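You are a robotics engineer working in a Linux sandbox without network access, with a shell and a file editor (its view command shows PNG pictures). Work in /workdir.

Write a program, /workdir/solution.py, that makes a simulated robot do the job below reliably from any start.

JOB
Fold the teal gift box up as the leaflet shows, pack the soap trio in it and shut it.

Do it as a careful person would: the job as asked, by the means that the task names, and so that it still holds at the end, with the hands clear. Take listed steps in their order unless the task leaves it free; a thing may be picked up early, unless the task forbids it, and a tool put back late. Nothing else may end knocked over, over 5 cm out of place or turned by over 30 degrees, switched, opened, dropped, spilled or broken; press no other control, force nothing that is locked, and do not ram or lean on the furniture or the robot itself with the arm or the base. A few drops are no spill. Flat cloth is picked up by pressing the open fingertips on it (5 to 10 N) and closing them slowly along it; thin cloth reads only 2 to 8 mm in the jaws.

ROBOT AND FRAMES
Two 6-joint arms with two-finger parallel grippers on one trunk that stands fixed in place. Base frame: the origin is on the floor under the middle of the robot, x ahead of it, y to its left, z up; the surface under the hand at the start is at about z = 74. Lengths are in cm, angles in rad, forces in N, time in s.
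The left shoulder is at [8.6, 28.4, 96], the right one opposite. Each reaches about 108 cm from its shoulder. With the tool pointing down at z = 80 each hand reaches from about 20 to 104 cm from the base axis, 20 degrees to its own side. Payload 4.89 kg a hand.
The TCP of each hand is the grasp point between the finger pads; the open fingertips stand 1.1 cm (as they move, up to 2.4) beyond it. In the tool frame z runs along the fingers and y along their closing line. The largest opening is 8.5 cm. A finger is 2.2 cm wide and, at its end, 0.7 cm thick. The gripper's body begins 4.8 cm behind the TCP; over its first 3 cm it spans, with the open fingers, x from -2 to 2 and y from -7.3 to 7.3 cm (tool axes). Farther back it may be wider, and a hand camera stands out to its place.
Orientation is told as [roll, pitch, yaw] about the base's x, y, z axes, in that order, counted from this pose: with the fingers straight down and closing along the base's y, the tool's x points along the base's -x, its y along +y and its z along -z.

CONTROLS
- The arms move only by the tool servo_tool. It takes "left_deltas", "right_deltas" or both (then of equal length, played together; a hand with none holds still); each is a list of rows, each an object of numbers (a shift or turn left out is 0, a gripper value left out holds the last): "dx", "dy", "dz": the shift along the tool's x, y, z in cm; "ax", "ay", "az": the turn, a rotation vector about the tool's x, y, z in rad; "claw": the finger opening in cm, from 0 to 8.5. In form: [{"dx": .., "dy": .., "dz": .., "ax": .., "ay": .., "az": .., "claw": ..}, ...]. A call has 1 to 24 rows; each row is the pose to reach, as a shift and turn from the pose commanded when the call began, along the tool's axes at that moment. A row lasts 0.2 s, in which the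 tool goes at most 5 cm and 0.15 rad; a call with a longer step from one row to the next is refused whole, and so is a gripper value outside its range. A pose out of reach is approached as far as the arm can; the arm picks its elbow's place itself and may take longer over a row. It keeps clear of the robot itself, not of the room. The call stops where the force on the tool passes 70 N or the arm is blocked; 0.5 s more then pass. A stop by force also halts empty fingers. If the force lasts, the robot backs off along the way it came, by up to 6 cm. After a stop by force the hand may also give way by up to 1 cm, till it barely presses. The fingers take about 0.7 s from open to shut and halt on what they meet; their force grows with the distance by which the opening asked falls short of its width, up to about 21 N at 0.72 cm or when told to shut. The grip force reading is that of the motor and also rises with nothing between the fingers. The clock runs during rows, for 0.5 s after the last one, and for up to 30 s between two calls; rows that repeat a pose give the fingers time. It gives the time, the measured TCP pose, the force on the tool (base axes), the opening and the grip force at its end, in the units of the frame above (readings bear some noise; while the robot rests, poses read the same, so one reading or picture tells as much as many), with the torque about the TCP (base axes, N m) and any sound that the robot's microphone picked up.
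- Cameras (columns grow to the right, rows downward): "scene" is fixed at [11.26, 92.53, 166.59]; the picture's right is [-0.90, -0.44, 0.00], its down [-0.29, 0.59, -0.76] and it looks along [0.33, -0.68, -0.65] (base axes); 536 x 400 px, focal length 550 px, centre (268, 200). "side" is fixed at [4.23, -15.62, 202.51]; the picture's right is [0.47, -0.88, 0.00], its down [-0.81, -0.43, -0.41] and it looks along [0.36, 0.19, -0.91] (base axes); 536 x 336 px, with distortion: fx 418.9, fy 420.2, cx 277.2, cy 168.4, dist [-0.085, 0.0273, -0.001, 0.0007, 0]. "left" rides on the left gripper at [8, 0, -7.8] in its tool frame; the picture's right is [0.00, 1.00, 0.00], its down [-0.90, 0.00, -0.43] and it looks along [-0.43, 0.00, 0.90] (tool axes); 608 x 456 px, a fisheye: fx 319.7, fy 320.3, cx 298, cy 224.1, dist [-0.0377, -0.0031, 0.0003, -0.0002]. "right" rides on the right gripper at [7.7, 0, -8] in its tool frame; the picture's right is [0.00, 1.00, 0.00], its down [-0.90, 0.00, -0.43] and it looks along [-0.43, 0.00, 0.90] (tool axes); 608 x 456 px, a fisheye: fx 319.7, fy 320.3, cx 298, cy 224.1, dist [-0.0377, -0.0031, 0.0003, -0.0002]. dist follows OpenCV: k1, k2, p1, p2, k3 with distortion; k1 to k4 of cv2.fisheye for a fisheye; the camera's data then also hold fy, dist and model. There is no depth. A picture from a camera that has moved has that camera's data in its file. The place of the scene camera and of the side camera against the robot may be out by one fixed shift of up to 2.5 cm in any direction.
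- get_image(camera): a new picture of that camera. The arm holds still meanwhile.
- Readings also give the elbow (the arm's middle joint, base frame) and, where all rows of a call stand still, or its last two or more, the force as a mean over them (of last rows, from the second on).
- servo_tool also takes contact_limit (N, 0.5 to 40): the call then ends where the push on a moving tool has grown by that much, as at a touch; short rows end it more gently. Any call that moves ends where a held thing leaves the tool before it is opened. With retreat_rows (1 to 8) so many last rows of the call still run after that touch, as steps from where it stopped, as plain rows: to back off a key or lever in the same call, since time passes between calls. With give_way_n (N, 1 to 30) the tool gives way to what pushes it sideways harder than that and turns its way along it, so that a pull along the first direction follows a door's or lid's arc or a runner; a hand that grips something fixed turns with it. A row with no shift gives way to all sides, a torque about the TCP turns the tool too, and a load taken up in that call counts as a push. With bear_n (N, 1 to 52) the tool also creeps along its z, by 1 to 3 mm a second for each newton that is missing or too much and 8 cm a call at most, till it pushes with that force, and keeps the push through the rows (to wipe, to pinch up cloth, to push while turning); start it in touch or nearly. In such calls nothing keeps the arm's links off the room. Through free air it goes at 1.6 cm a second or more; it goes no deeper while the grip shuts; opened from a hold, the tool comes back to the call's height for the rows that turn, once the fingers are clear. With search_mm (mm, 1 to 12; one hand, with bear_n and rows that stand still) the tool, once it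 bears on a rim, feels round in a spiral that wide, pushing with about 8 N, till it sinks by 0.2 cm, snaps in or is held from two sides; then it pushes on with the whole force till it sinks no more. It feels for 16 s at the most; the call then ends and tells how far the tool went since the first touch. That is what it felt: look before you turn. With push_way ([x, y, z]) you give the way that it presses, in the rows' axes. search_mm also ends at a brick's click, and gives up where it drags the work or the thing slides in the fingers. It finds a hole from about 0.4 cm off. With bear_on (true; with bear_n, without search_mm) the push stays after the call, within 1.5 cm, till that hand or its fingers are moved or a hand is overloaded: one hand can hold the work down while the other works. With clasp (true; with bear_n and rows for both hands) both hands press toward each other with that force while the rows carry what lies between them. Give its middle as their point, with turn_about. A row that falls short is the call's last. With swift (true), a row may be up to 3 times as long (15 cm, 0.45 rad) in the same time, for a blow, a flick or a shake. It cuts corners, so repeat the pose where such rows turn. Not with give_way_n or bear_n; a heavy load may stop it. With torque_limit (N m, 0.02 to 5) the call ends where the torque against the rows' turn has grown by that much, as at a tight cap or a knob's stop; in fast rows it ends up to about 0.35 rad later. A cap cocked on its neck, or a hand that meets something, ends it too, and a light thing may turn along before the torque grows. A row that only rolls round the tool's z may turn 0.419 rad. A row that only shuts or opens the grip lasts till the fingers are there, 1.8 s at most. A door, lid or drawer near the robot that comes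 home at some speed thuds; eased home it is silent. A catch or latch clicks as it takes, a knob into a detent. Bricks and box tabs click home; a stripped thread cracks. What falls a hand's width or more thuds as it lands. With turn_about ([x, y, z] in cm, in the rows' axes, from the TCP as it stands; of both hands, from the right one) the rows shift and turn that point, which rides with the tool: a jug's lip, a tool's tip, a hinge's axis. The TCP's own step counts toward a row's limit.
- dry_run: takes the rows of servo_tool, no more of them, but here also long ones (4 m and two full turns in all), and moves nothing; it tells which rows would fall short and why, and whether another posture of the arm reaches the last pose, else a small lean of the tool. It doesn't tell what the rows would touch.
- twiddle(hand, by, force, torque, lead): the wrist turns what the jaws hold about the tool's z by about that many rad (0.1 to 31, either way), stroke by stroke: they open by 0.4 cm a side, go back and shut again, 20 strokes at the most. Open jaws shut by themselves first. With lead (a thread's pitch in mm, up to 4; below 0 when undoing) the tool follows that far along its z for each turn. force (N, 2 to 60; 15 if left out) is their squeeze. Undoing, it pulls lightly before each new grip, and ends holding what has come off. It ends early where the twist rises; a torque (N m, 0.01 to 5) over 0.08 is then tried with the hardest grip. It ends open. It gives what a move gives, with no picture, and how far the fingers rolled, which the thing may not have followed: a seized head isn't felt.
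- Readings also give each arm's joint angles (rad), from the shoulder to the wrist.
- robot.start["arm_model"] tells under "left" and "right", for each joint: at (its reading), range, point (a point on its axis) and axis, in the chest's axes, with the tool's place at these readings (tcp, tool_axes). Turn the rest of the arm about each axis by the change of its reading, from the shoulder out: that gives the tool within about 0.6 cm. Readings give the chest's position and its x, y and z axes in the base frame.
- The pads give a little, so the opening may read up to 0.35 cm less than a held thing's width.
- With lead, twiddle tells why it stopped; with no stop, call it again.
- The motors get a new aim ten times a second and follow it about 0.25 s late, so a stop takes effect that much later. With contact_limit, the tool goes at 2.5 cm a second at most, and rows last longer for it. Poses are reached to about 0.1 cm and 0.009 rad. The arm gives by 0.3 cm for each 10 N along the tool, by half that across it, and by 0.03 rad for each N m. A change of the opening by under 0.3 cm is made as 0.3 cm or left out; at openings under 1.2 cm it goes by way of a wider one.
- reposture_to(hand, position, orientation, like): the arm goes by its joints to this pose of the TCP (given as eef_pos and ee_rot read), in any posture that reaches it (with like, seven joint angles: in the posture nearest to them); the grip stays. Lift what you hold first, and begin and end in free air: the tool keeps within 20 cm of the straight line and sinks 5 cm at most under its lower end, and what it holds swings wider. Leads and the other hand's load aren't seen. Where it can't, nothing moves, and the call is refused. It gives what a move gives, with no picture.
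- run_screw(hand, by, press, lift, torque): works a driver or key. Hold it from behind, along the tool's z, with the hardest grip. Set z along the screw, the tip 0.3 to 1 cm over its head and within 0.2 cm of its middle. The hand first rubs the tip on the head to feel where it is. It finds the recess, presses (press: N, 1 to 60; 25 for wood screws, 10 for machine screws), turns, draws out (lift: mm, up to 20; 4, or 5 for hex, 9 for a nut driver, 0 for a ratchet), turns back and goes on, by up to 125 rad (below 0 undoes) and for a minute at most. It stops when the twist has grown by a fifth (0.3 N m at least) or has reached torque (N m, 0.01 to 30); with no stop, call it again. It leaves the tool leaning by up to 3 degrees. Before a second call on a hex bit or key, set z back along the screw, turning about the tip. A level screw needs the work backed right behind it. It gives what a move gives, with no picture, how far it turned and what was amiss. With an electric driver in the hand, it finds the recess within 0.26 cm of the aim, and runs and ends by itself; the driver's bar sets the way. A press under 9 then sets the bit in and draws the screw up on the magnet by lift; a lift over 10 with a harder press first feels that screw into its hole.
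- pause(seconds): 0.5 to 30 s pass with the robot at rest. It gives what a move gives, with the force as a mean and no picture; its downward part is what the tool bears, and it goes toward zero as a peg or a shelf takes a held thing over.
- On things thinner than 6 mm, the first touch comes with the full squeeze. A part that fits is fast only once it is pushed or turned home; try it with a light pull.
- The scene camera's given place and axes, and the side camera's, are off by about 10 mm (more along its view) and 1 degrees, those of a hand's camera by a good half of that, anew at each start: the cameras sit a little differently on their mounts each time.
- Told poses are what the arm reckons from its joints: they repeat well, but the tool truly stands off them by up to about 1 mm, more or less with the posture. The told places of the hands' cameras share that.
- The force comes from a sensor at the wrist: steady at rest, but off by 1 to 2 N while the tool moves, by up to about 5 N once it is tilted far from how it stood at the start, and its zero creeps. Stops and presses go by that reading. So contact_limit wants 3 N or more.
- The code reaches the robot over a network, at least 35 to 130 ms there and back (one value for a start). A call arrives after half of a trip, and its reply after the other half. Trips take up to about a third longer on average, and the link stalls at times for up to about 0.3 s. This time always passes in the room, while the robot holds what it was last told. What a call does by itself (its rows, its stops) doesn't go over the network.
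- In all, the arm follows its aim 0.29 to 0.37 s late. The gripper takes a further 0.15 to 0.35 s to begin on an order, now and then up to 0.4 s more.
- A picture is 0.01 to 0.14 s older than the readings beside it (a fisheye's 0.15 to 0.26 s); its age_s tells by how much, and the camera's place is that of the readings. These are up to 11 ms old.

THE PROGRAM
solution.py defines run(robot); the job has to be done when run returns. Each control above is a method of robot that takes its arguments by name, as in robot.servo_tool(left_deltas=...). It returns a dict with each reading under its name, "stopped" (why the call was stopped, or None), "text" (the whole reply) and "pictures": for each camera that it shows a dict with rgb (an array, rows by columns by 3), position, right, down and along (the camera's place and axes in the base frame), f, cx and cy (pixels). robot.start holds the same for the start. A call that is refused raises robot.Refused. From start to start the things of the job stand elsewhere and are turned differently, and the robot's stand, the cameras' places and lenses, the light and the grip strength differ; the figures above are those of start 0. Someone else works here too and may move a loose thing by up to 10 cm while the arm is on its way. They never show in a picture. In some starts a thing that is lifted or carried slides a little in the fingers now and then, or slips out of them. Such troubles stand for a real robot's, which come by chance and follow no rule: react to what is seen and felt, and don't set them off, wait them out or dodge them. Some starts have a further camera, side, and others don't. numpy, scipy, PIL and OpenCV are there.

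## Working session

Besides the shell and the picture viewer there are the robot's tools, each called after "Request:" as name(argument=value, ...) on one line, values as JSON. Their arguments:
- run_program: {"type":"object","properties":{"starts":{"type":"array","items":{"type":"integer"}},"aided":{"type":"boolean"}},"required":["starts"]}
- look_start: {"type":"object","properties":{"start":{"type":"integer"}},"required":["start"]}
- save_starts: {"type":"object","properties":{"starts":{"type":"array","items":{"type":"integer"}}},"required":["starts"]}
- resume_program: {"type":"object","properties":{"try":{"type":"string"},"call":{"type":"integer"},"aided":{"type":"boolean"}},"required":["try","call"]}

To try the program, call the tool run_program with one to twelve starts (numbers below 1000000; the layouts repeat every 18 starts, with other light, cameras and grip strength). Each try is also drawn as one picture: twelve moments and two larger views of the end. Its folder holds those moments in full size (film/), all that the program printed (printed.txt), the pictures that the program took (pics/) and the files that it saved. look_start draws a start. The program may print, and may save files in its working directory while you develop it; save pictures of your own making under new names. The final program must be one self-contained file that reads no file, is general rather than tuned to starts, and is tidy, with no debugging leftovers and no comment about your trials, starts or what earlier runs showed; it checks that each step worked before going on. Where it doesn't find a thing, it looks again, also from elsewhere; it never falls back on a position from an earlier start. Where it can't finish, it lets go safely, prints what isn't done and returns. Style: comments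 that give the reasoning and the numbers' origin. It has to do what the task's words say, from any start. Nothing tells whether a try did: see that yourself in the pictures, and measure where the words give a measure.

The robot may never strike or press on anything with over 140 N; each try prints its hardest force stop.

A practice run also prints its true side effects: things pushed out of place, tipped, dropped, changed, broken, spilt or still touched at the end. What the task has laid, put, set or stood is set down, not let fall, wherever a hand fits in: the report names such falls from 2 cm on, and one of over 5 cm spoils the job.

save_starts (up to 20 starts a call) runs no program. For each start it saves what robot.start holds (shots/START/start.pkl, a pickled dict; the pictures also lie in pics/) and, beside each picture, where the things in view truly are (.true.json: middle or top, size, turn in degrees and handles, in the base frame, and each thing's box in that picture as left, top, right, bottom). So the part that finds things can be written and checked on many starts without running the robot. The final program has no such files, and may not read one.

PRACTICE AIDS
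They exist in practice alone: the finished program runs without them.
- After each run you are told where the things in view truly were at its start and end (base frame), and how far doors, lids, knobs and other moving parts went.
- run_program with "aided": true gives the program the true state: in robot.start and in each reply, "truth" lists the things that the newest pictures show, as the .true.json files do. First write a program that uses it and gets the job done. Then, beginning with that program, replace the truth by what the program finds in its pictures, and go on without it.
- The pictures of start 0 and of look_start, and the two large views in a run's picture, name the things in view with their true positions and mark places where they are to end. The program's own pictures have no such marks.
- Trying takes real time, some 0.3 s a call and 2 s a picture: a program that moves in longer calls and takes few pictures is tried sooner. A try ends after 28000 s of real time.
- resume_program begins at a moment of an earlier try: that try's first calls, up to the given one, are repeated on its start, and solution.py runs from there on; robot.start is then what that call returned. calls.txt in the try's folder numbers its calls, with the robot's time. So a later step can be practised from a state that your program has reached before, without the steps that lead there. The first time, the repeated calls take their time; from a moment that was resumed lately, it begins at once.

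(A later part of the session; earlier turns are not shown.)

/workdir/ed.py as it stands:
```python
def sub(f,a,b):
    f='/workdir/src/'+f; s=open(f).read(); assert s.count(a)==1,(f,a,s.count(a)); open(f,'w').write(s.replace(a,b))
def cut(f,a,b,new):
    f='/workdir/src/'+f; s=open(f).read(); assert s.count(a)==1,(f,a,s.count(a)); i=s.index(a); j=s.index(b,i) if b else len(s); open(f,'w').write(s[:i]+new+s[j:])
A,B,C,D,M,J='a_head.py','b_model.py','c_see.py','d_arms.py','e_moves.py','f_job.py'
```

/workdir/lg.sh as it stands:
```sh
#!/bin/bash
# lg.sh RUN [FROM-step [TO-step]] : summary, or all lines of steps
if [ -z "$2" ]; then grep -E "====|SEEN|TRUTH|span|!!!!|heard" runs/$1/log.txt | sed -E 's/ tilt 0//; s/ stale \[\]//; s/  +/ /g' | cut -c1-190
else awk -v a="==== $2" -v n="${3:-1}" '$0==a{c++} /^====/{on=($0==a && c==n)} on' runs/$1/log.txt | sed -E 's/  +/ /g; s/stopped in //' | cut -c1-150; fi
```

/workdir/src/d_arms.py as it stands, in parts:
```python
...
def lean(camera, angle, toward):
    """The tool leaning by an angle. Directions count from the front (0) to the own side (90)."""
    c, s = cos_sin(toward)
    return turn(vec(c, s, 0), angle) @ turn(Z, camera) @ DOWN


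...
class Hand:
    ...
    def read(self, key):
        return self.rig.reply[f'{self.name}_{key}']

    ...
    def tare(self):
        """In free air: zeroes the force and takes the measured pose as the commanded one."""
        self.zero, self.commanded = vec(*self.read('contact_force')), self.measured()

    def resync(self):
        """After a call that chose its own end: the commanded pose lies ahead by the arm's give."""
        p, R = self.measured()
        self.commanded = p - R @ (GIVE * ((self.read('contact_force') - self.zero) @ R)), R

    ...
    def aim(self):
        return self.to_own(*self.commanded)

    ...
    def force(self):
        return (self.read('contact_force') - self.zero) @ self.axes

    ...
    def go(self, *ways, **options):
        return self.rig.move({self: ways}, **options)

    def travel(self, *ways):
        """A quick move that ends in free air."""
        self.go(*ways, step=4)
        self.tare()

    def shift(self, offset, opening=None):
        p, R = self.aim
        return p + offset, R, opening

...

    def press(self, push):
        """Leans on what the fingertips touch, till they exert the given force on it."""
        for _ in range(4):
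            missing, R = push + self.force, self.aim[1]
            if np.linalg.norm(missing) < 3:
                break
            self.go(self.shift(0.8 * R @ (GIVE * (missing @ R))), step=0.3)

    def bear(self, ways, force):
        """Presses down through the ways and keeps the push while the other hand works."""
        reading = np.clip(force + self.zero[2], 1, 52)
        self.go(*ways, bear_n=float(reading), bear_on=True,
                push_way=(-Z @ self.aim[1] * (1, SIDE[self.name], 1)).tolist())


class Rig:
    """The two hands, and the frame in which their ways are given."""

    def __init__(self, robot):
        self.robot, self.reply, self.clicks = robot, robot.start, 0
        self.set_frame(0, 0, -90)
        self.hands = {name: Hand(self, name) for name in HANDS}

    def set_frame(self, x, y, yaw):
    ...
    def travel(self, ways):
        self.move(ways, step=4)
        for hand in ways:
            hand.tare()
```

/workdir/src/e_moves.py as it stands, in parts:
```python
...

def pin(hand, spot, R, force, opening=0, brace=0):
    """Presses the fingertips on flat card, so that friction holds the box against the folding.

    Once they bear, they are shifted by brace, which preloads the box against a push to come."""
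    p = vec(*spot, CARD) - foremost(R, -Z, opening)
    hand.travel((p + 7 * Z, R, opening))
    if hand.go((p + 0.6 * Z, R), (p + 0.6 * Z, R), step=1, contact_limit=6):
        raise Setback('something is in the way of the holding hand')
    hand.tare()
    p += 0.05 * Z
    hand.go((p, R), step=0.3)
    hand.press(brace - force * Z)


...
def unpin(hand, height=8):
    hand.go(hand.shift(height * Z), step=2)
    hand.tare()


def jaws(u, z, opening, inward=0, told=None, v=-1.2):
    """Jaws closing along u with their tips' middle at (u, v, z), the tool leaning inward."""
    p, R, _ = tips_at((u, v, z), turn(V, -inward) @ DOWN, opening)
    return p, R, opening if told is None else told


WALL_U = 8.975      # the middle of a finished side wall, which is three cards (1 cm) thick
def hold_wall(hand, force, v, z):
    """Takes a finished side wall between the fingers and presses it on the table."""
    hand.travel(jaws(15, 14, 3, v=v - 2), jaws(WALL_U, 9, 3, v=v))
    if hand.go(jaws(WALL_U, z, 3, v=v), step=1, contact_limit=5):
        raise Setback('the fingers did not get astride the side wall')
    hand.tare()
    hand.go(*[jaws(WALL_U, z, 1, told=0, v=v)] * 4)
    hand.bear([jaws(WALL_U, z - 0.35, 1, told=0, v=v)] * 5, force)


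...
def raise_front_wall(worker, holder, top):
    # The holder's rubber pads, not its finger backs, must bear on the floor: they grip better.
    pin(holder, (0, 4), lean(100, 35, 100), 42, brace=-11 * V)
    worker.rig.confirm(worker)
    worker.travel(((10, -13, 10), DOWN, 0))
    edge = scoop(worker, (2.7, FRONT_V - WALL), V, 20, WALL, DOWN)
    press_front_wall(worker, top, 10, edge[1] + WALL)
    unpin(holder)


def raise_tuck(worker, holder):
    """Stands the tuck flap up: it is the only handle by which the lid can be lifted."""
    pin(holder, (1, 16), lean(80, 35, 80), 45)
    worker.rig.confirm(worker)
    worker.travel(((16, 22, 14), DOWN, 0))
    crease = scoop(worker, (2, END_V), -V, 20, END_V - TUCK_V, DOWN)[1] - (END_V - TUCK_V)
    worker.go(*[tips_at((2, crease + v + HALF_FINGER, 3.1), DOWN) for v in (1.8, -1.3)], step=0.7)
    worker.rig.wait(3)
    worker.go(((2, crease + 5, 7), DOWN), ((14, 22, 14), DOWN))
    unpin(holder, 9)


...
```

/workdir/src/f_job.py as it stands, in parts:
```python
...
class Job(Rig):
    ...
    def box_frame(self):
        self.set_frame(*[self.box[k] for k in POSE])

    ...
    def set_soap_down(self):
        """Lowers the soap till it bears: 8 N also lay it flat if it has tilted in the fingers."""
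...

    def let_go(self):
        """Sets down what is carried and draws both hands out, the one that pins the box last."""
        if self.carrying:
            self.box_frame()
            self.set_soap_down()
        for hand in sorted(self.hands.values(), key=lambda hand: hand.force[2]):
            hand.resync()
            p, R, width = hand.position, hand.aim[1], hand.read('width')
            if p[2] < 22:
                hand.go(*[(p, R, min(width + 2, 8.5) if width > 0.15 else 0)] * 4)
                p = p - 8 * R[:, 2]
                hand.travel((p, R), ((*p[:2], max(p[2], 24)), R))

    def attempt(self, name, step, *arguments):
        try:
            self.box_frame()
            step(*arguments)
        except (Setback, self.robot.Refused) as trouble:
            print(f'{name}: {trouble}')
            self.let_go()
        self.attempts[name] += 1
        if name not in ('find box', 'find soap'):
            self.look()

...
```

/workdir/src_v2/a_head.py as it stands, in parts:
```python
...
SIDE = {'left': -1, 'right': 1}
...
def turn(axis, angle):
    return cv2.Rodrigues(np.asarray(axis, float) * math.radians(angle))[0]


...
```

```bash
cd /workdir && ./lg.sh $(ls runs | tail -1) "front wall" | cut -c1-150 | head -34
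```

```text
==== front wall
 [1] pin:640 l p=[0.33 4.01 9.89] F=[ 1.1 -0.4 0.7] w=0.0 
 [2] pin:641 l p=[0.48 4.07 3.45] F=[0.5 0.2 0.5] w=0.0 
 [3] pin:645 l p=[0.43 4.13 2.9 ] F=[-0.6 0.6 0.2] w=0.0 
 [4] pin:646 l p=[0.4 4.12 2.82] F=[ 7.5 0.4 21.4] w=0.0 
 [5] pin:646 l p=[0.41 4.1 2.81] F=[ 8.8 1.5 31.5] w=0.0 
 [6] pin:646 l p=[0.42 4.09 2.8 ] F=[ 5.6 5.7 33.4] w=0.0 
 [7] pin:646 l p=[0.42 4.08 2.8 ] F=[ 5.3 4.9 38.4] w=0.0 
[9] confirm (40.45 0.07 -89.5) truth None
 [10] raise_front_wall:743 <l [0.45 4.09 2.8 ] [ 5. 5. 39.]> r p=[ 9.99 -13.03 9.95] F=[-0.3 0.2 0.3] w=0.0 
 [11] scoop:693 <l [0.45 4.09 2.8 ] [ 5. 5. 39.]> r p=[ 2.61 -12.85 8.46] F=[-0.2 -0.6 0.2] w=0.0 
 [12] scoop:695 <l [0.44 4.09 2.8 ] [ 5. 5. 39.]> r p=[ 2.78 -12.77 2.82] F=[ 0.2 -0.3 1. ] w=0.0 
 [13] scoop:699 r p=[ 2.75 -12.83 2.39] F=[0.2 0.8 0. ] w=0.0 row 7 (right hand): the force on the tool changed by as much as was asked; the 
 [14] scoop:703 r p=[ 2.66 -12.08 2.38] F=[ 0.9 -2.2 2.9] w=0.0 
 [15] scoop:710 r p=[ 2.68 -11.81 2.4 ] F=[ 0.8 -3.5 2.9] w=0.0 
 [16] scoop:710 r p=[ 2.73 -11.48 2.4 ] F=[ 0.4 -4.7 4.2] w=0.0 
 [17] scoop:710 r p=[ 2.72 -11.12 2.4 ] F=[ 1.4 -4.4 3.9] w=0.0 
 [18] scoop:710 r p=[ 2.71 -10.78 2.4 ] F=[ 1. -4.1 3.8] w=0.0 
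 [19] scoop:710 r p=[ 2.68 -10.5 2.38] F=[ 0.9 -5. 5.2] w=0.0 
 [20] scoop:710 r p=[ 2.7 -10.08 2.4 ] F=[ 0.8 -5.5 5.1] w=0.0 
 [21] scoop:710 r p=[ 2.72 -9.73 2.4 ] F=[ 0.7 -5.6 5.3] w=0.0 
 [22] scoop:710 r p=[ 2.71 -9.4 2.39] F=[ 1.1 -5.3 6.2] w=0.0 
 [23] scoop:713 r p=[ 2.73 -7.64 6.01] F=[-0.1 0.4 -1.3] w=0.0 
 [24] scoop:717 r p=[ 2.74 -7.64 8.06] F=[-0.1 0.4 -1. ] w=0.0 
 [25] scoop:693 r p=[ 2.69 -12.76 8.36] F=[ 0. 1.5 -1.3] w=0.0 
 [26] scoop:695 r p=[ 2.73 -12.75 2.84] F=[ 0.6 -1.1 0.7] w=0.0 
 [27] scoop:703 r p=[ 2.67 -12.21 2.39] F=[-0.4 -2.2 3.5] w=0.0 
 [28] scoop:710 r p=[ 2.68 -11.86 2.39] F=[-0. -1.5 3.6] w=0.0 
 [29] scoop:710 r p=[ 2.69 -11.55 2.4 ] F=[ 0.6 -1.9 3.8] w=0.0 
 [30] scoop:710 r p=[ 2.68 -11.18 2.38] F=[ 0.1 -2.1 3.5] w=0.0 
 [31] scoop:710 r p=[ 2.66 -10.89 2.39] F=[-0.6 -2. 3.9] w=0.0 
 [32] scoop:710 r p=[ 2.7 -10.44 2.37] F=[-0. -1.9 3.4] w=0.0 
 [33] scoop:710 r p=[ 2.69 -10.04 2.38] F=[-0.4 -1.5 3.2] w=0.0 
 [34] scoop:710 r p=[ 2.73 -9.75 2.4 ] F=[ 0.6 -0.7 3. ] w=0.0 
```

```bash
cd /workdir && python3 - <<'E'
from ed import *
cut(D,"    def press(self, push):","class Rig:",'''    def bear(self, way, force, slant=0):
        """Presses down at a way, or aslant by a vector, and keeps the push while the other works."""
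        direction = (slant - Z) / np.linalg.norm(slant - Z)
        reading = np.clip(force - self.zero @ self.axes @ direction, 1, 52)
        self.go(*[way] * 5, bear_n=float(reading), bear_on=True,
                push_way=(direction @ self.aim[1] * (1, SIDE[self.name], 1)).tolist())


''')
sub(M,"    hand.press(brace - force * Z)","    hand.bear((p, R), force, slant)")
sub(M,"def pin(hand, spot, R, force, opening=0, brace=0):","def pin(hand, spot, R, force, opening=0, slant=0):")
sub(M,"    Once they bear, they are shifted by brace, which preloads the box against a push to come.","    A slant against a push to come lets the fingers take a share of it, and the table less.")
sub(M,"42, brace=-11 * V)","45, slant=-0.22 * V)")
sub(M,"hand.bear([jaws(WALL_U, z - 0.35, 1, told=0, v=v)] * 5, force)","hand.bear(jaws(WALL_U, z - 0.35, 1, told=0, v=v), force)")
E
./mk.py from=062_start1 "first=front wall" n=1
```

```text
resume call 59 of 460
```

Request:
resume_program(try="062_start1", call=59)

```text
start 1: the program ran to its end; ended at 118 s after 25 calls; force stops 1, the hardest at 70 N; side effects: none; picture: runs/066_start1/film.png
truly, at the start (base frame, cm): teal gift box middle [39.3, 22.1, 74.1], turned -88.0 degrees; soap trio middle [49.3, -8.7, 75.4], turned -147.0 degrees; teal gift box inside top [39.7, 22.1, 74.3], turned -88.0 degrees; teal gift box right lid wing middle [56.1, 12.5, 74.1], turned to 0.0 degrees (shut 90.0, open 0.0); teal gift box right back ear middle [47.8, 10.9, 74.1], turned to 0.0 degrees (shut 90.0, open 0.0); leaflet middle [81.5, 4.7, 87.3], turned -91.0 degrees; teal gift box left lid wing middle [55.5, 32.7, 74.1], turned to 0.0 degrees (shut 90.0, open 0.0); teal gift box left back ear middle [47.1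, 33.8, 74.1], turned to 0.0 degrees (shut 90.0, open 0.0); teal gift box left inner wall middle [38.8, 40.0, 74.1], turned to 0.0 degrees (shut 90.0, open 0.0); teal gift box right inner wall middle [39.8, 4.2, 74.1], turned to 0.0 degrees (shut 90.0, open 0.0); teal gift box right wall top middle [39.7, 7.2, 74.1], turned to 0.0 degrees (shut 90.0, open 0.0); teal gift box left wall top middle [38.8, 37.1, 74.1], turned to 0.0 degrees (shut 90.0, open 0.0); teal gift box right outer wall middle [39.6, 10.1, 74.1], turned to -0.0 degrees (shut 90.0, open 0.0); teal gift box left outer wall middle [38.9, 34.1, 74.1], turned to -0.0 degrees (shut 90.0, open 0.0); teal gift box lid middle [55.7, 22.6, 74.1], turned to -0.0 degrees (shut 90.0, open 0.0); teal gift box back wall middle [47.6, 22.4, 74.1], turned to -0.0 degrees (shut 90.0, open 0.0)
truly, at the end (base frame, cm): teal gift box middle [40.7, 0.2, 74.2], turned -89.0 degrees; soap trio middle [43.3, -29.4, 75.4], turned -179.0 degrees; teal gift box inside top [41.1, 0.2, 74.3], turned -89.0 degrees; teal gift box left inner wall middle [40.3, 18.1, 74.2], turned to 0.0 degrees (shut 90.0, open 0.0); teal gift box right inner wall middle [41.1, -17.7, 74.2], turned to 0.0 degrees (shut 90.0, open 0.0); teal gift box left wall top middle [40.4, 15.2, 74.2], turned to 0.2 degrees (shut 90.0, open 0.0); teal gift box right wall top middle [41.0, -14.8, 74.2], turned to 0.1 degrees (shut 90.0, open 0.0); teal gift box left outer wall middle [40.4, 12.2, 74.2], turned to 0.1 degrees (shut 90.0, open 0.0); teal gift box right outer wall middle [41.0, -11.8, 74.2], turned to 0.1 degrees (shut 90.0, open 0.0); teal gift box right front ear middle [32.8, -11.4, 74.2], turned to 0.0 degrees (shut 90.0, open 0.0); teal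 gift box left front ear middle [32.3, 11.5, 74.2], turned to 0.1 degrees (shut 90.0, open 0.0); teal gift box left back ear middle [48.6, 11.8, 74.2], turned to 0.1 degrees (shut 90.0, open 0.0); teal gift box right back ear middle [49.1, -11.1, 74.2], turned to 0.0 degrees (shut 90.0, open 0.0); teal gift box front wall middle [32.4, 0.0, 74.2], turned to 0.4 degrees (shut 90.0, open 0.0); teal gift box left lid wing middle [57.0, 10.7, 74.2], turned to 0.0 degrees (shut 90.0, open 0.0); teal gift box right lid wing middle [57.5, -9.5, 74.2], turned to 0.0 degrees (shut 90.0, open 0.0)
truly, parts that move: teal gift box right lid wing turns from 90 (shut) to 0 (open) degrees: 0 at the start, 0 to 0 on the way, 0 at the end; teal gift box right back ear turns from 90 (shut) to 0 (open) degrees: 0 at the start, 0 to 0 on the way, 0 at the end; teal gift box left lid wing turns from 90 (shut) to 0 (open) degrees: 0 at the start, 0 to 0 on the way, 0 at the end; teal gift box left back ear turns from 90 (shut) to 0 (open) degrees: 0 at the start, 0 to 0.1 on the way, 0.1 at the end; teal gift box left inner wall turns from 90 (shut) to 0 (open) degrees: 0 at the start, 0 to 0 on the way, 0 at the end; teal gift box right inner wall turns from 90 (shut) to 0 (open) degrees: 0 at the start, 0 to 0 on the way, 0 at the end; teal gift box right wall top turns from 90 (shut) to 0 (open) degrees: 0 at the start, 0 to 0.1 on the way, 0.1 at the end; teal gift box left wall top turns from 90 (shut) to 0 (open) degrees: 0 at the start, 0 to 0.2 on the way, 0.2 at the end
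front wall: stopped in row 2 (left hand): the force on the tool passed its limit at 70 N (the readings are from after the stop); the commanded pose is now the measured one
front wall
```

```bash
cd /workdir && ./lg.sh $(ls runs | tail -1) "front wall" | cut -c1-150 | head -34
```

```text
==== front wall
 [1] pin:633 l p=[0.33 4.01 9.89] F=[ 1.1 -0.4 0.7] w=0.0 
 [2] pin:634 l p=[0.48 4.06 3.42] F=[0.3 0.1 0.4] w=0.0 
 [3] pin:638 l p=[0.43 4.13 2.91] F=[-0.8 0.9 0.3] w=0.0 
 [4] pin:639 l p=[0.47 4.09 2.79] F=[ 0.5 0.2 44.4] w=0.0 
[6] confirm (40.46 0.05 -89.5) truth None
 [7] raise_front_wall:736 <l [0.52 4.07 2.79] [ 0. -0. 47.]> r p=[ 9.97 -13.01 10. ] F=[-0.5 -0.1 0.3] w=0.0 
 [8] scoop:686 <l [0.52 4.08 2.79] [ 1. -0. 47.]> r p=[ 2.74 -12.78 8.39] F=[ 0.4 -0.1 0.9] w=0.0 
 [9] scoop:688 <l [0.52 4.08 2.79] [ 0. -0. 47.]> r p=[ 2.75 -12.82 2.8 ] F=[ 0.1 -0.4 -0.2] w=0.0 
 [10] scoop:692 <l [0.52 4.08 2.79] [ 1. -0. 47.]> r p=[ 2.68 -12.84 2.4 ] F=[-0.1 0. -0.2] w=0.0 row 7 (right hand): the force on the tool changed by
 [11] scoop:696 <l [0.52 4.08 2.79] [ 1. 0. 47.]> r p=[ 2.66 -12.16 2.38] F=[ 0.8 -2.2 5.3] w=0.0 
 [12] scoop:703 <l [0.52 4.07 2.79] [ 1. 1. 47.]> r p=[ 2.68 -12.06 2.4 ] F=[ -0.8 -10.8 7.9] w=0.0 
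 [13] scoop:703 <l [0.52 4.07 2.79] [ 0. 1. 46.]> r p=[ 2.68 -12.04 2.41] F=[ -3.2 -19.1 8.9] w=0.0 
 [14] scoop:703 <l [0.52 4.08 2.79] [ 0. 1. 46.]> r p=[ 2.68 -12.03 2.41] F=[ -0.7 -20.6 9.8] w=0.0 
 [15] scoop:703 <l [0.52 4.09 2.79] [ 0. 2. 46.]> r p=[ 2.69 -12.01 2.41] F=[ -2.2 -22.6 9.9] w=0.0 
 [16] scoop:706 r p=[ 2.79 -11.79 2.42] F=[-0.3 0.6 0.6] w=0.0 row 2 (left hand): the force on the tool passed its limit at 70 N (the readings
!!!! Setback('row 2 (left hand): the force on the tool passed its limit at 70 N (the readings are from after the stop); the commanded pose is no
 [17] let_go:1427 r p=[ 2.73 -11.96 2.41] F=[-0.2 0.6 -0.4] w=0.0 
 [18] let_go:1429 r p=[ 2.69 -11.71 24. ] F=[-0.2 0.3 -0.5] w=0.0 
 [19] let_go:1427 l p=[0.6 4.24 2.86] F=[-0.6 0.5 0.7] w=0.0 
 [20] let_go:1429 l p=[ 5.27 4.92 24.02] F=[-0.3 0.6 -0.5] w=0.0 
 [21] pictures:1050 l p=[21.99 -2.91 22.94] F=[-0.9 0.1 -0.3] w=0.0 r p=[21.95 -2.98 22.92] F=[-0.1 0.9 -0.4] w=0.0 
[25] t=118 SEEN (40.76 0.09 -88.7) agree 0.97 soap [ 43.4 -29.5 -0.16 0.97]
```

```bash
cd /workdir && python3 - <<'E'
from ed import *
cut(D,"    def bear(self, way, force, slant=0):","class Rig:",'''    def bear(self, ways, force):
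        """Presses down through the ways and keeps the push while the other hand works."""
        reading = np.clip(force + self.zero[2], 1, 52)
        self.go(*ways, bear_n=float(reading), bear_on=True,
                push_way=(-Z @ self.aim[1] * (1, SIDE[self.name], 1)).tolist())


''')
sub(M,"    hand.bear((p, R), force, slant)","    hand.bear([(p + share * brace, R) for share in (0, 0, 0, 0.3, 0.6, 1, 1)], force)")
sub(M,"def pin(hand, spot, R, force, opening=0, slant=0):","def pin(hand, spot, R, force, opening=0, brace=0):")
sub(M,"    A slant against a push to come lets the fingers take a share of it, and the table less.","    Once they bear, they are shifted by brace, which preloads the box against a push to come.")
sub(M,"45, slant=-0.22 * V)","42, brace=-1.2 * V)")
sub(M,"hand.bear(jaws(WALL_U, z - 0.35, 1, told=0, v=v), force)","hand.bear([jaws(WALL_U, z - 0.35, 1, told=0, v=v)] * 5, force)")
E
./mk.py from=062_start1 "first=front wall" n=1
```

```text
resume call 59 of 460
```

Request:
resume_program(try="062_start1", call=59)

```text
start 1: the program ran to its end; ended at 132 s after 24 calls; force stops 0; side effects: none; picture: runs/067_start1/film.png
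truly, at the start (base frame, cm): teal gift box middle [39.3, 22.1, 74.1], turned -88.0 degrees; soap trio middle [49.3, -8.7, 75.4], turned -147.0 degrees; teal gift box inside top [39.7, 22.1, 74.3], turned -88.0 degrees; teal gift box right lid wing middle [56.1, 12.5, 74.1], turned to 0.0 degrees (shut 90.0, open 0.0); teal gift box right back ear middle [47.8, 10.9, 74.1], turned to 0.0 degrees (shut 90.0, open 0.0); leaflet middle [81.5, 4.7, 87.3], turned -91.0 degrees; teal gift box left lid wing middle [55.5, 32.7, 74.1], turned to 0.0 degrees (shut 90.0, open 0.0); teal gift box left back ear middle [47.1, 33.8, 74.1], turned to 0.0 degrees (shut 90.0, open 0.0); teal gift box left inner wall middle [38.8, 40.0, 74.1], turned to 0.0 degrees (shut 90.0, open 0.0); teal gift box right inner wall middle [39.8, 4.2, 74.1], turned to 0.0 degrees (shut 90.0, open 0.0); teal gift box right wall top middle [39.7, 7.2, 74.1], turned to 0.0 degrees (shut 90.0, open 0.0); teal gift box left wall top middle [38.8, 37.1, 74.1], turned to 0.0 degrees (shut 90.0, open 0.0); teal gift box right outer wall middle [39.6, 10.1, 74.1], turned to -0.0 degrees (shut 90.0, open 0.0); teal gift box left outer wall middle [38.9, 34.1, 74.1], turned to -0.0 degrees (shut 90.0, open 0.0); teal gift box lid middle [55.7, 22.6, 74.1], turned to -0.0 degrees (shut 90.0, open 0.0); teal gift box back wall middle [47.6, 22.4, 74.1], turned to -0.0 degrees (shut 90.0, open 0.0)
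truly, at the end (base frame, cm): teal gift box middle [39.7, 0.2, 74.1], turned -89.0 degrees; soap trio middle [43.3, -29.4, 75.4], turned -179.0 degrees; teal gift box inside top [40.1, 0.2, 74.3], turned -89.0 degrees; teal gift box right inner wall middle [39.9, -17.7, 74.2], turned to 0.0 degrees (shut 90.0, open 0.0); teal gift box left inner wall middle [39.5, 18.2, 74.2], turned to -0.0 degrees (shut 90.0, open 0.0); teal gift box left front ear middle [32.9, 11.4, 76.7], turned to -25.0 degrees (shut 90.0, open 0.0); teal gift box right front ear middle [33.1, -11.1, 76.7], turned to -25.0 degrees (shut 90.0, open 0.0); teal gift box left wall top middle [39.5, 15.2, 74.2], turned to 0.2 degrees (shut 90.0, open 0.0); teal gift box right wall top middle [39.9, -14.7, 74.2], turned to 0.1 degrees (shut 90.0, open 0.0); teal gift box left outer wall middle [39.5, 12.2, 74.2], turned to 0.0 degrees (shut 90.0, open 0.0); teal gift box right outer wall middle [39.8, -11.8, 74.2], turned to 0.0 degrees (shut 90.0, open 0.0); teal gift box left back ear middle [47.7, 11.8, 74.2], turned to 0.0 degrees (shut 90.0, open 0.0); teal gift box right back ear middle [48.0, -11.1, 74.2], turned to 0.0 degrees (shut 90.0, open 0.0); teal gift box front wall middle [34.0, 0.2, 76.8], turned to 90.0 degrees (shut 90.0, open 0.0); teal gift box left lid wing middle [56.1, 10.6, 74.2], turned to 0.0 degrees (shut 90.0, open 0.0); teal gift box right lid wing middle [56.4, -9.7, 74.2], turned to 0.0 degrees (shut 90.0, open 0.0)
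truly, parts that move: teal gift box right lid wing turns from 90 (shut) to 0 (open) degrees: 0 at the start, 0 to 0 on the way, 0 at the end; teal gift box right back ear turns from 90 (shut) to 0 (open) degrees: 0 at the start, 0 to 0 on the way, 0 at the end; teal gift box left lid wing turns from 90 (shut) to 0 (open) degrees: 0 at the start, 0 to 0 on the way, 0 at the end; teal gift box left back ear turns from 90 (shut) to 0 (open) degrees: 0 at the start, 0 to 0 on the way, 0 at the end; teal gift box left inner wall turns from 90 (shut) to 0 (open) degrees: 0 at the start, 0 to 0 on the way, -0 at the end; teal gift box right inner wall turns from 90 (shut) to 0 (open) degrees: 0 at the start, 0 to 0 on the way, 0 at the end; teal gift box right wall top turns from 90 (shut) to 0 (open) degrees: 0 at the start, 0 to 0.1 on the way, 0.1 at the end; teal gift box left wall top turns from 90 (shut) to 0 (open) degrees: 0 at the start, 0 to 0.2 on the way, 0.2 at the end
front wall
```

```bash
cd /workdir && ./lg.sh $(ls runs | tail -1) "front wall" | cut -c1-150 | head -34
```

```text
==== front wall
 [1] pin:632 l p=[0.33 4.01 9.89] F=[ 1.1 -0.4 0.7] w=0.0 
 [2] pin:633 l p=[0.48 4.06 3.42] F=[0.3 0.1 0.4] w=0.0 
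 [3] pin:637 l p=[0.43 4.13 2.91] F=[-0.8 0.9 0.3] w=0.0 
 [4] pin:638 l p=[0.5 3.8 2.79] F=[ 1. 15.2 39.8] w=0.0 
[6] confirm (40.24 0.10 -89.5) truth None
 [7] raise_front_wall:735 <l [0.5 4. 2.79] [ 0. 14. 40.]> r p=[ 9.99 -13.01 9.96] F=[-0.4 -0.2 0.8] w=0.0 
 [8] scoop:685 <l [0.5 4. 2.79] [ 1. 14. 41.]> r p=[ 2.73 -12.81 8.36] F=[ 0. 0.2 -0.3] w=0.0 
 [9] scoop:687 <l [0.5 3.98 2.79] [ 1. 14. 41.]> r p=[ 2.7 -12.87 2.9 ] F=[ 0.2 -0.7 0.5] w=0.0 
 [10] scoop:691 <l [0.5 3.97 2.79] [ 1. 14. 41.]> r p=[ 2.65 -12.84 2.4 ] F=[0. 0.4 0.1] w=0.0 row 8 (right hand): the force on the tool changed by as
 [11] scoop:695 <l [0.5 3.97 2.79] [ 1. 14. 41.]> r p=[ 2.7 -12.14 2.4 ] F=[ 0.2 -1.3 3.1] w=0.0 
 [12] scoop:702 <l [0.5 3.96 2.79] [ 1. 15. 40.]> r p=[ 2.7 -12.11 2.4 ] F=[ 0.1 -10.5 5. ] w=0.0 
 [13] scoop:702 <l [0.5 3.96 2.79] [ 1. 15. 40.]> r p=[ 2.72 -12.09 2.39] F=[ -2.9 -19.9 6.3] w=0.0 
 [14] scoop:702 <l [0.5 3.96 2.79] [ 1. 15. 40.]> r p=[ 2.72 -12.08 2.4 ] F=[ -0.4 -21.6 6.8] w=0.0 
 [15] scoop:705 <l [0.49 3.98 2.79] [ 1. 16. 40.]> r p=[ 2.75 -10.34 6.37] F=[ 1.5 -18.2 12.2] w=0.0 
 [16] press_front_wall:726 <l [0.49 3.97 2.79] [ 1. 15. 40.]> r p=[ 3.19 -3.4 4.8 ] F=[ 1.8 -13.5 12.5] w=0.0 
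 [18] press_front_wall:728 <l [0.49 3.94 2.79] [ 1. 13. 41.]> r p=[ 16.09 -10. 13.92] F=[ 0.3 0.9 -1.4] w=0.0 
 [19] unpin:647 l p=[0.33 3.31 9.1 ] F=[-0.4 0.5 -0.9] w=0.0 
 [20] pictures:1049 l p=[21.98 -3.05 22.9 ] F=[-1. -0.7 0.2] w=0.0 r p=[22.15 -3.01 22.86] F=[-0.1 0.6 -1.1] w=0.0 
[24] t=132 SEEN (39.71 0.13 -89.4) front=90 Lfe=-25 Rfe=-24 agree 0.97 soap [ 43.3 -29.53 -180.33 0.97]
```

```bash
cd /workdir && python3 - <<'E'
from ed import *
sub(M,"42, brace=-1.2 * V)","42, brace=-V)")
sub(M,"pin(holder, (1, 16), lean(80, 35, 80), 45)","pin(holder, (1, 16), lean(80, 35, 80), 42, brace=V)")
sub(M,"    Once they bear, they are shifted by brace, which preloads the box against a push to come.","    The table holds only 0.45 of the force, so the hand can brace itself against a push to come:\n    shifted by 1 cm, it takes about 12 N of it.")
sub(M,"    hand.go(hand.shift(height * Z), step=2)\n    hand.tare()","    p = hand.position       # a braced hand relaxes first, or it would drag the box along\n    hand.go((p - 0.4 * Z,), (p + height * Z,), step=2)\n    hand.tare()")
cut(J,"    def let_go(self):","    def attempt(",'''    def withdraw(self, hand):
        """Draws a hand out along its fingers and stands it upright, well above the box."""
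        hand.resync()
        p, R, width = hand.position, hand.aim[1], hand.read('width')
        if p[2] < 22:
            hand.go(*[(p, R, min(width + 2, 8.5) if width > 0.15 else 0)] * 4)
            # The wrist stays where it is while the tool swings up, so it comes no nearer the wall.
            axis = np.cross(R[:, 2], -Z)
            tilt = math.degrees(math.acos(np.clip(-R[2, 2], -1, 1)))
            p = p - 6 * R[:, 2]
            hand.travel((p, R), ((*p[:2], max(p[2], 25)), turn(axis / (np.linalg.norm(axis) + 1e-9), tilt) @ R))

    def let_go(self):
        """Sets down what is carried and draws both hands out, the one that pins the box last."""
        if self.carrying:
            self.box_frame()
            self.set_soap_down()
        for hand in sorted(self.hands.values(), key=lambda hand: hand.force[2]):
            with contextlib.suppress(Setback, self.robot.Refused):      # the other may still get out
                self.withdraw(hand)

''')
E
grep -n "withdraw" -A14 src/f_job.py | head -5
```

```text
403:    def withdraw(self, hand):
404-        """Draws a hand out along its fingers and stands it upright, well above the box."""
405-        hand.resync()
406-        p, R, width = hand.position, hand.aim[1], hand.read('width')
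407-        if p[2] < 22:
```

```bash
cd /workdir && python3 - <<'E'
from ed import *
cut(J,"    def withdraw(self, hand):","    def attempt(",'''    def let_go(self):
        """Sets down what is carried and draws both hands out, the one that pins the box last."""
        if self.carrying:
            self.box_frame()
            self.set_soap_down()
        for hand in sorted(self.hands.values(), key=lambda hand: hand.force[2]):
            with contextlib.suppress(Setback, self.robot.Refused):  # the other may still get out
                withdraw(hand)

''')
sub(M,"def jaws(u, z,",'''def withdraw(hand):
    """From wherever a step broke off: loosens the grip, backs out along the fingers and goes up."""
    hand.resync()
    p, R, width = hand.position, hand.aim[1], hand.read('width')
    if p[2] < 22:
        hand.go(*[(p, R, min(width + 2, 8.5) if width > 0.15 else 0)] * 4)
        p = p - 6 * R[:, 2]
        hand.travel((p, R), ((*p[:2], max(p[2], 24)), R))


def jaws(u, z,''')
E
./mk.py
```

```text
(no output)
```

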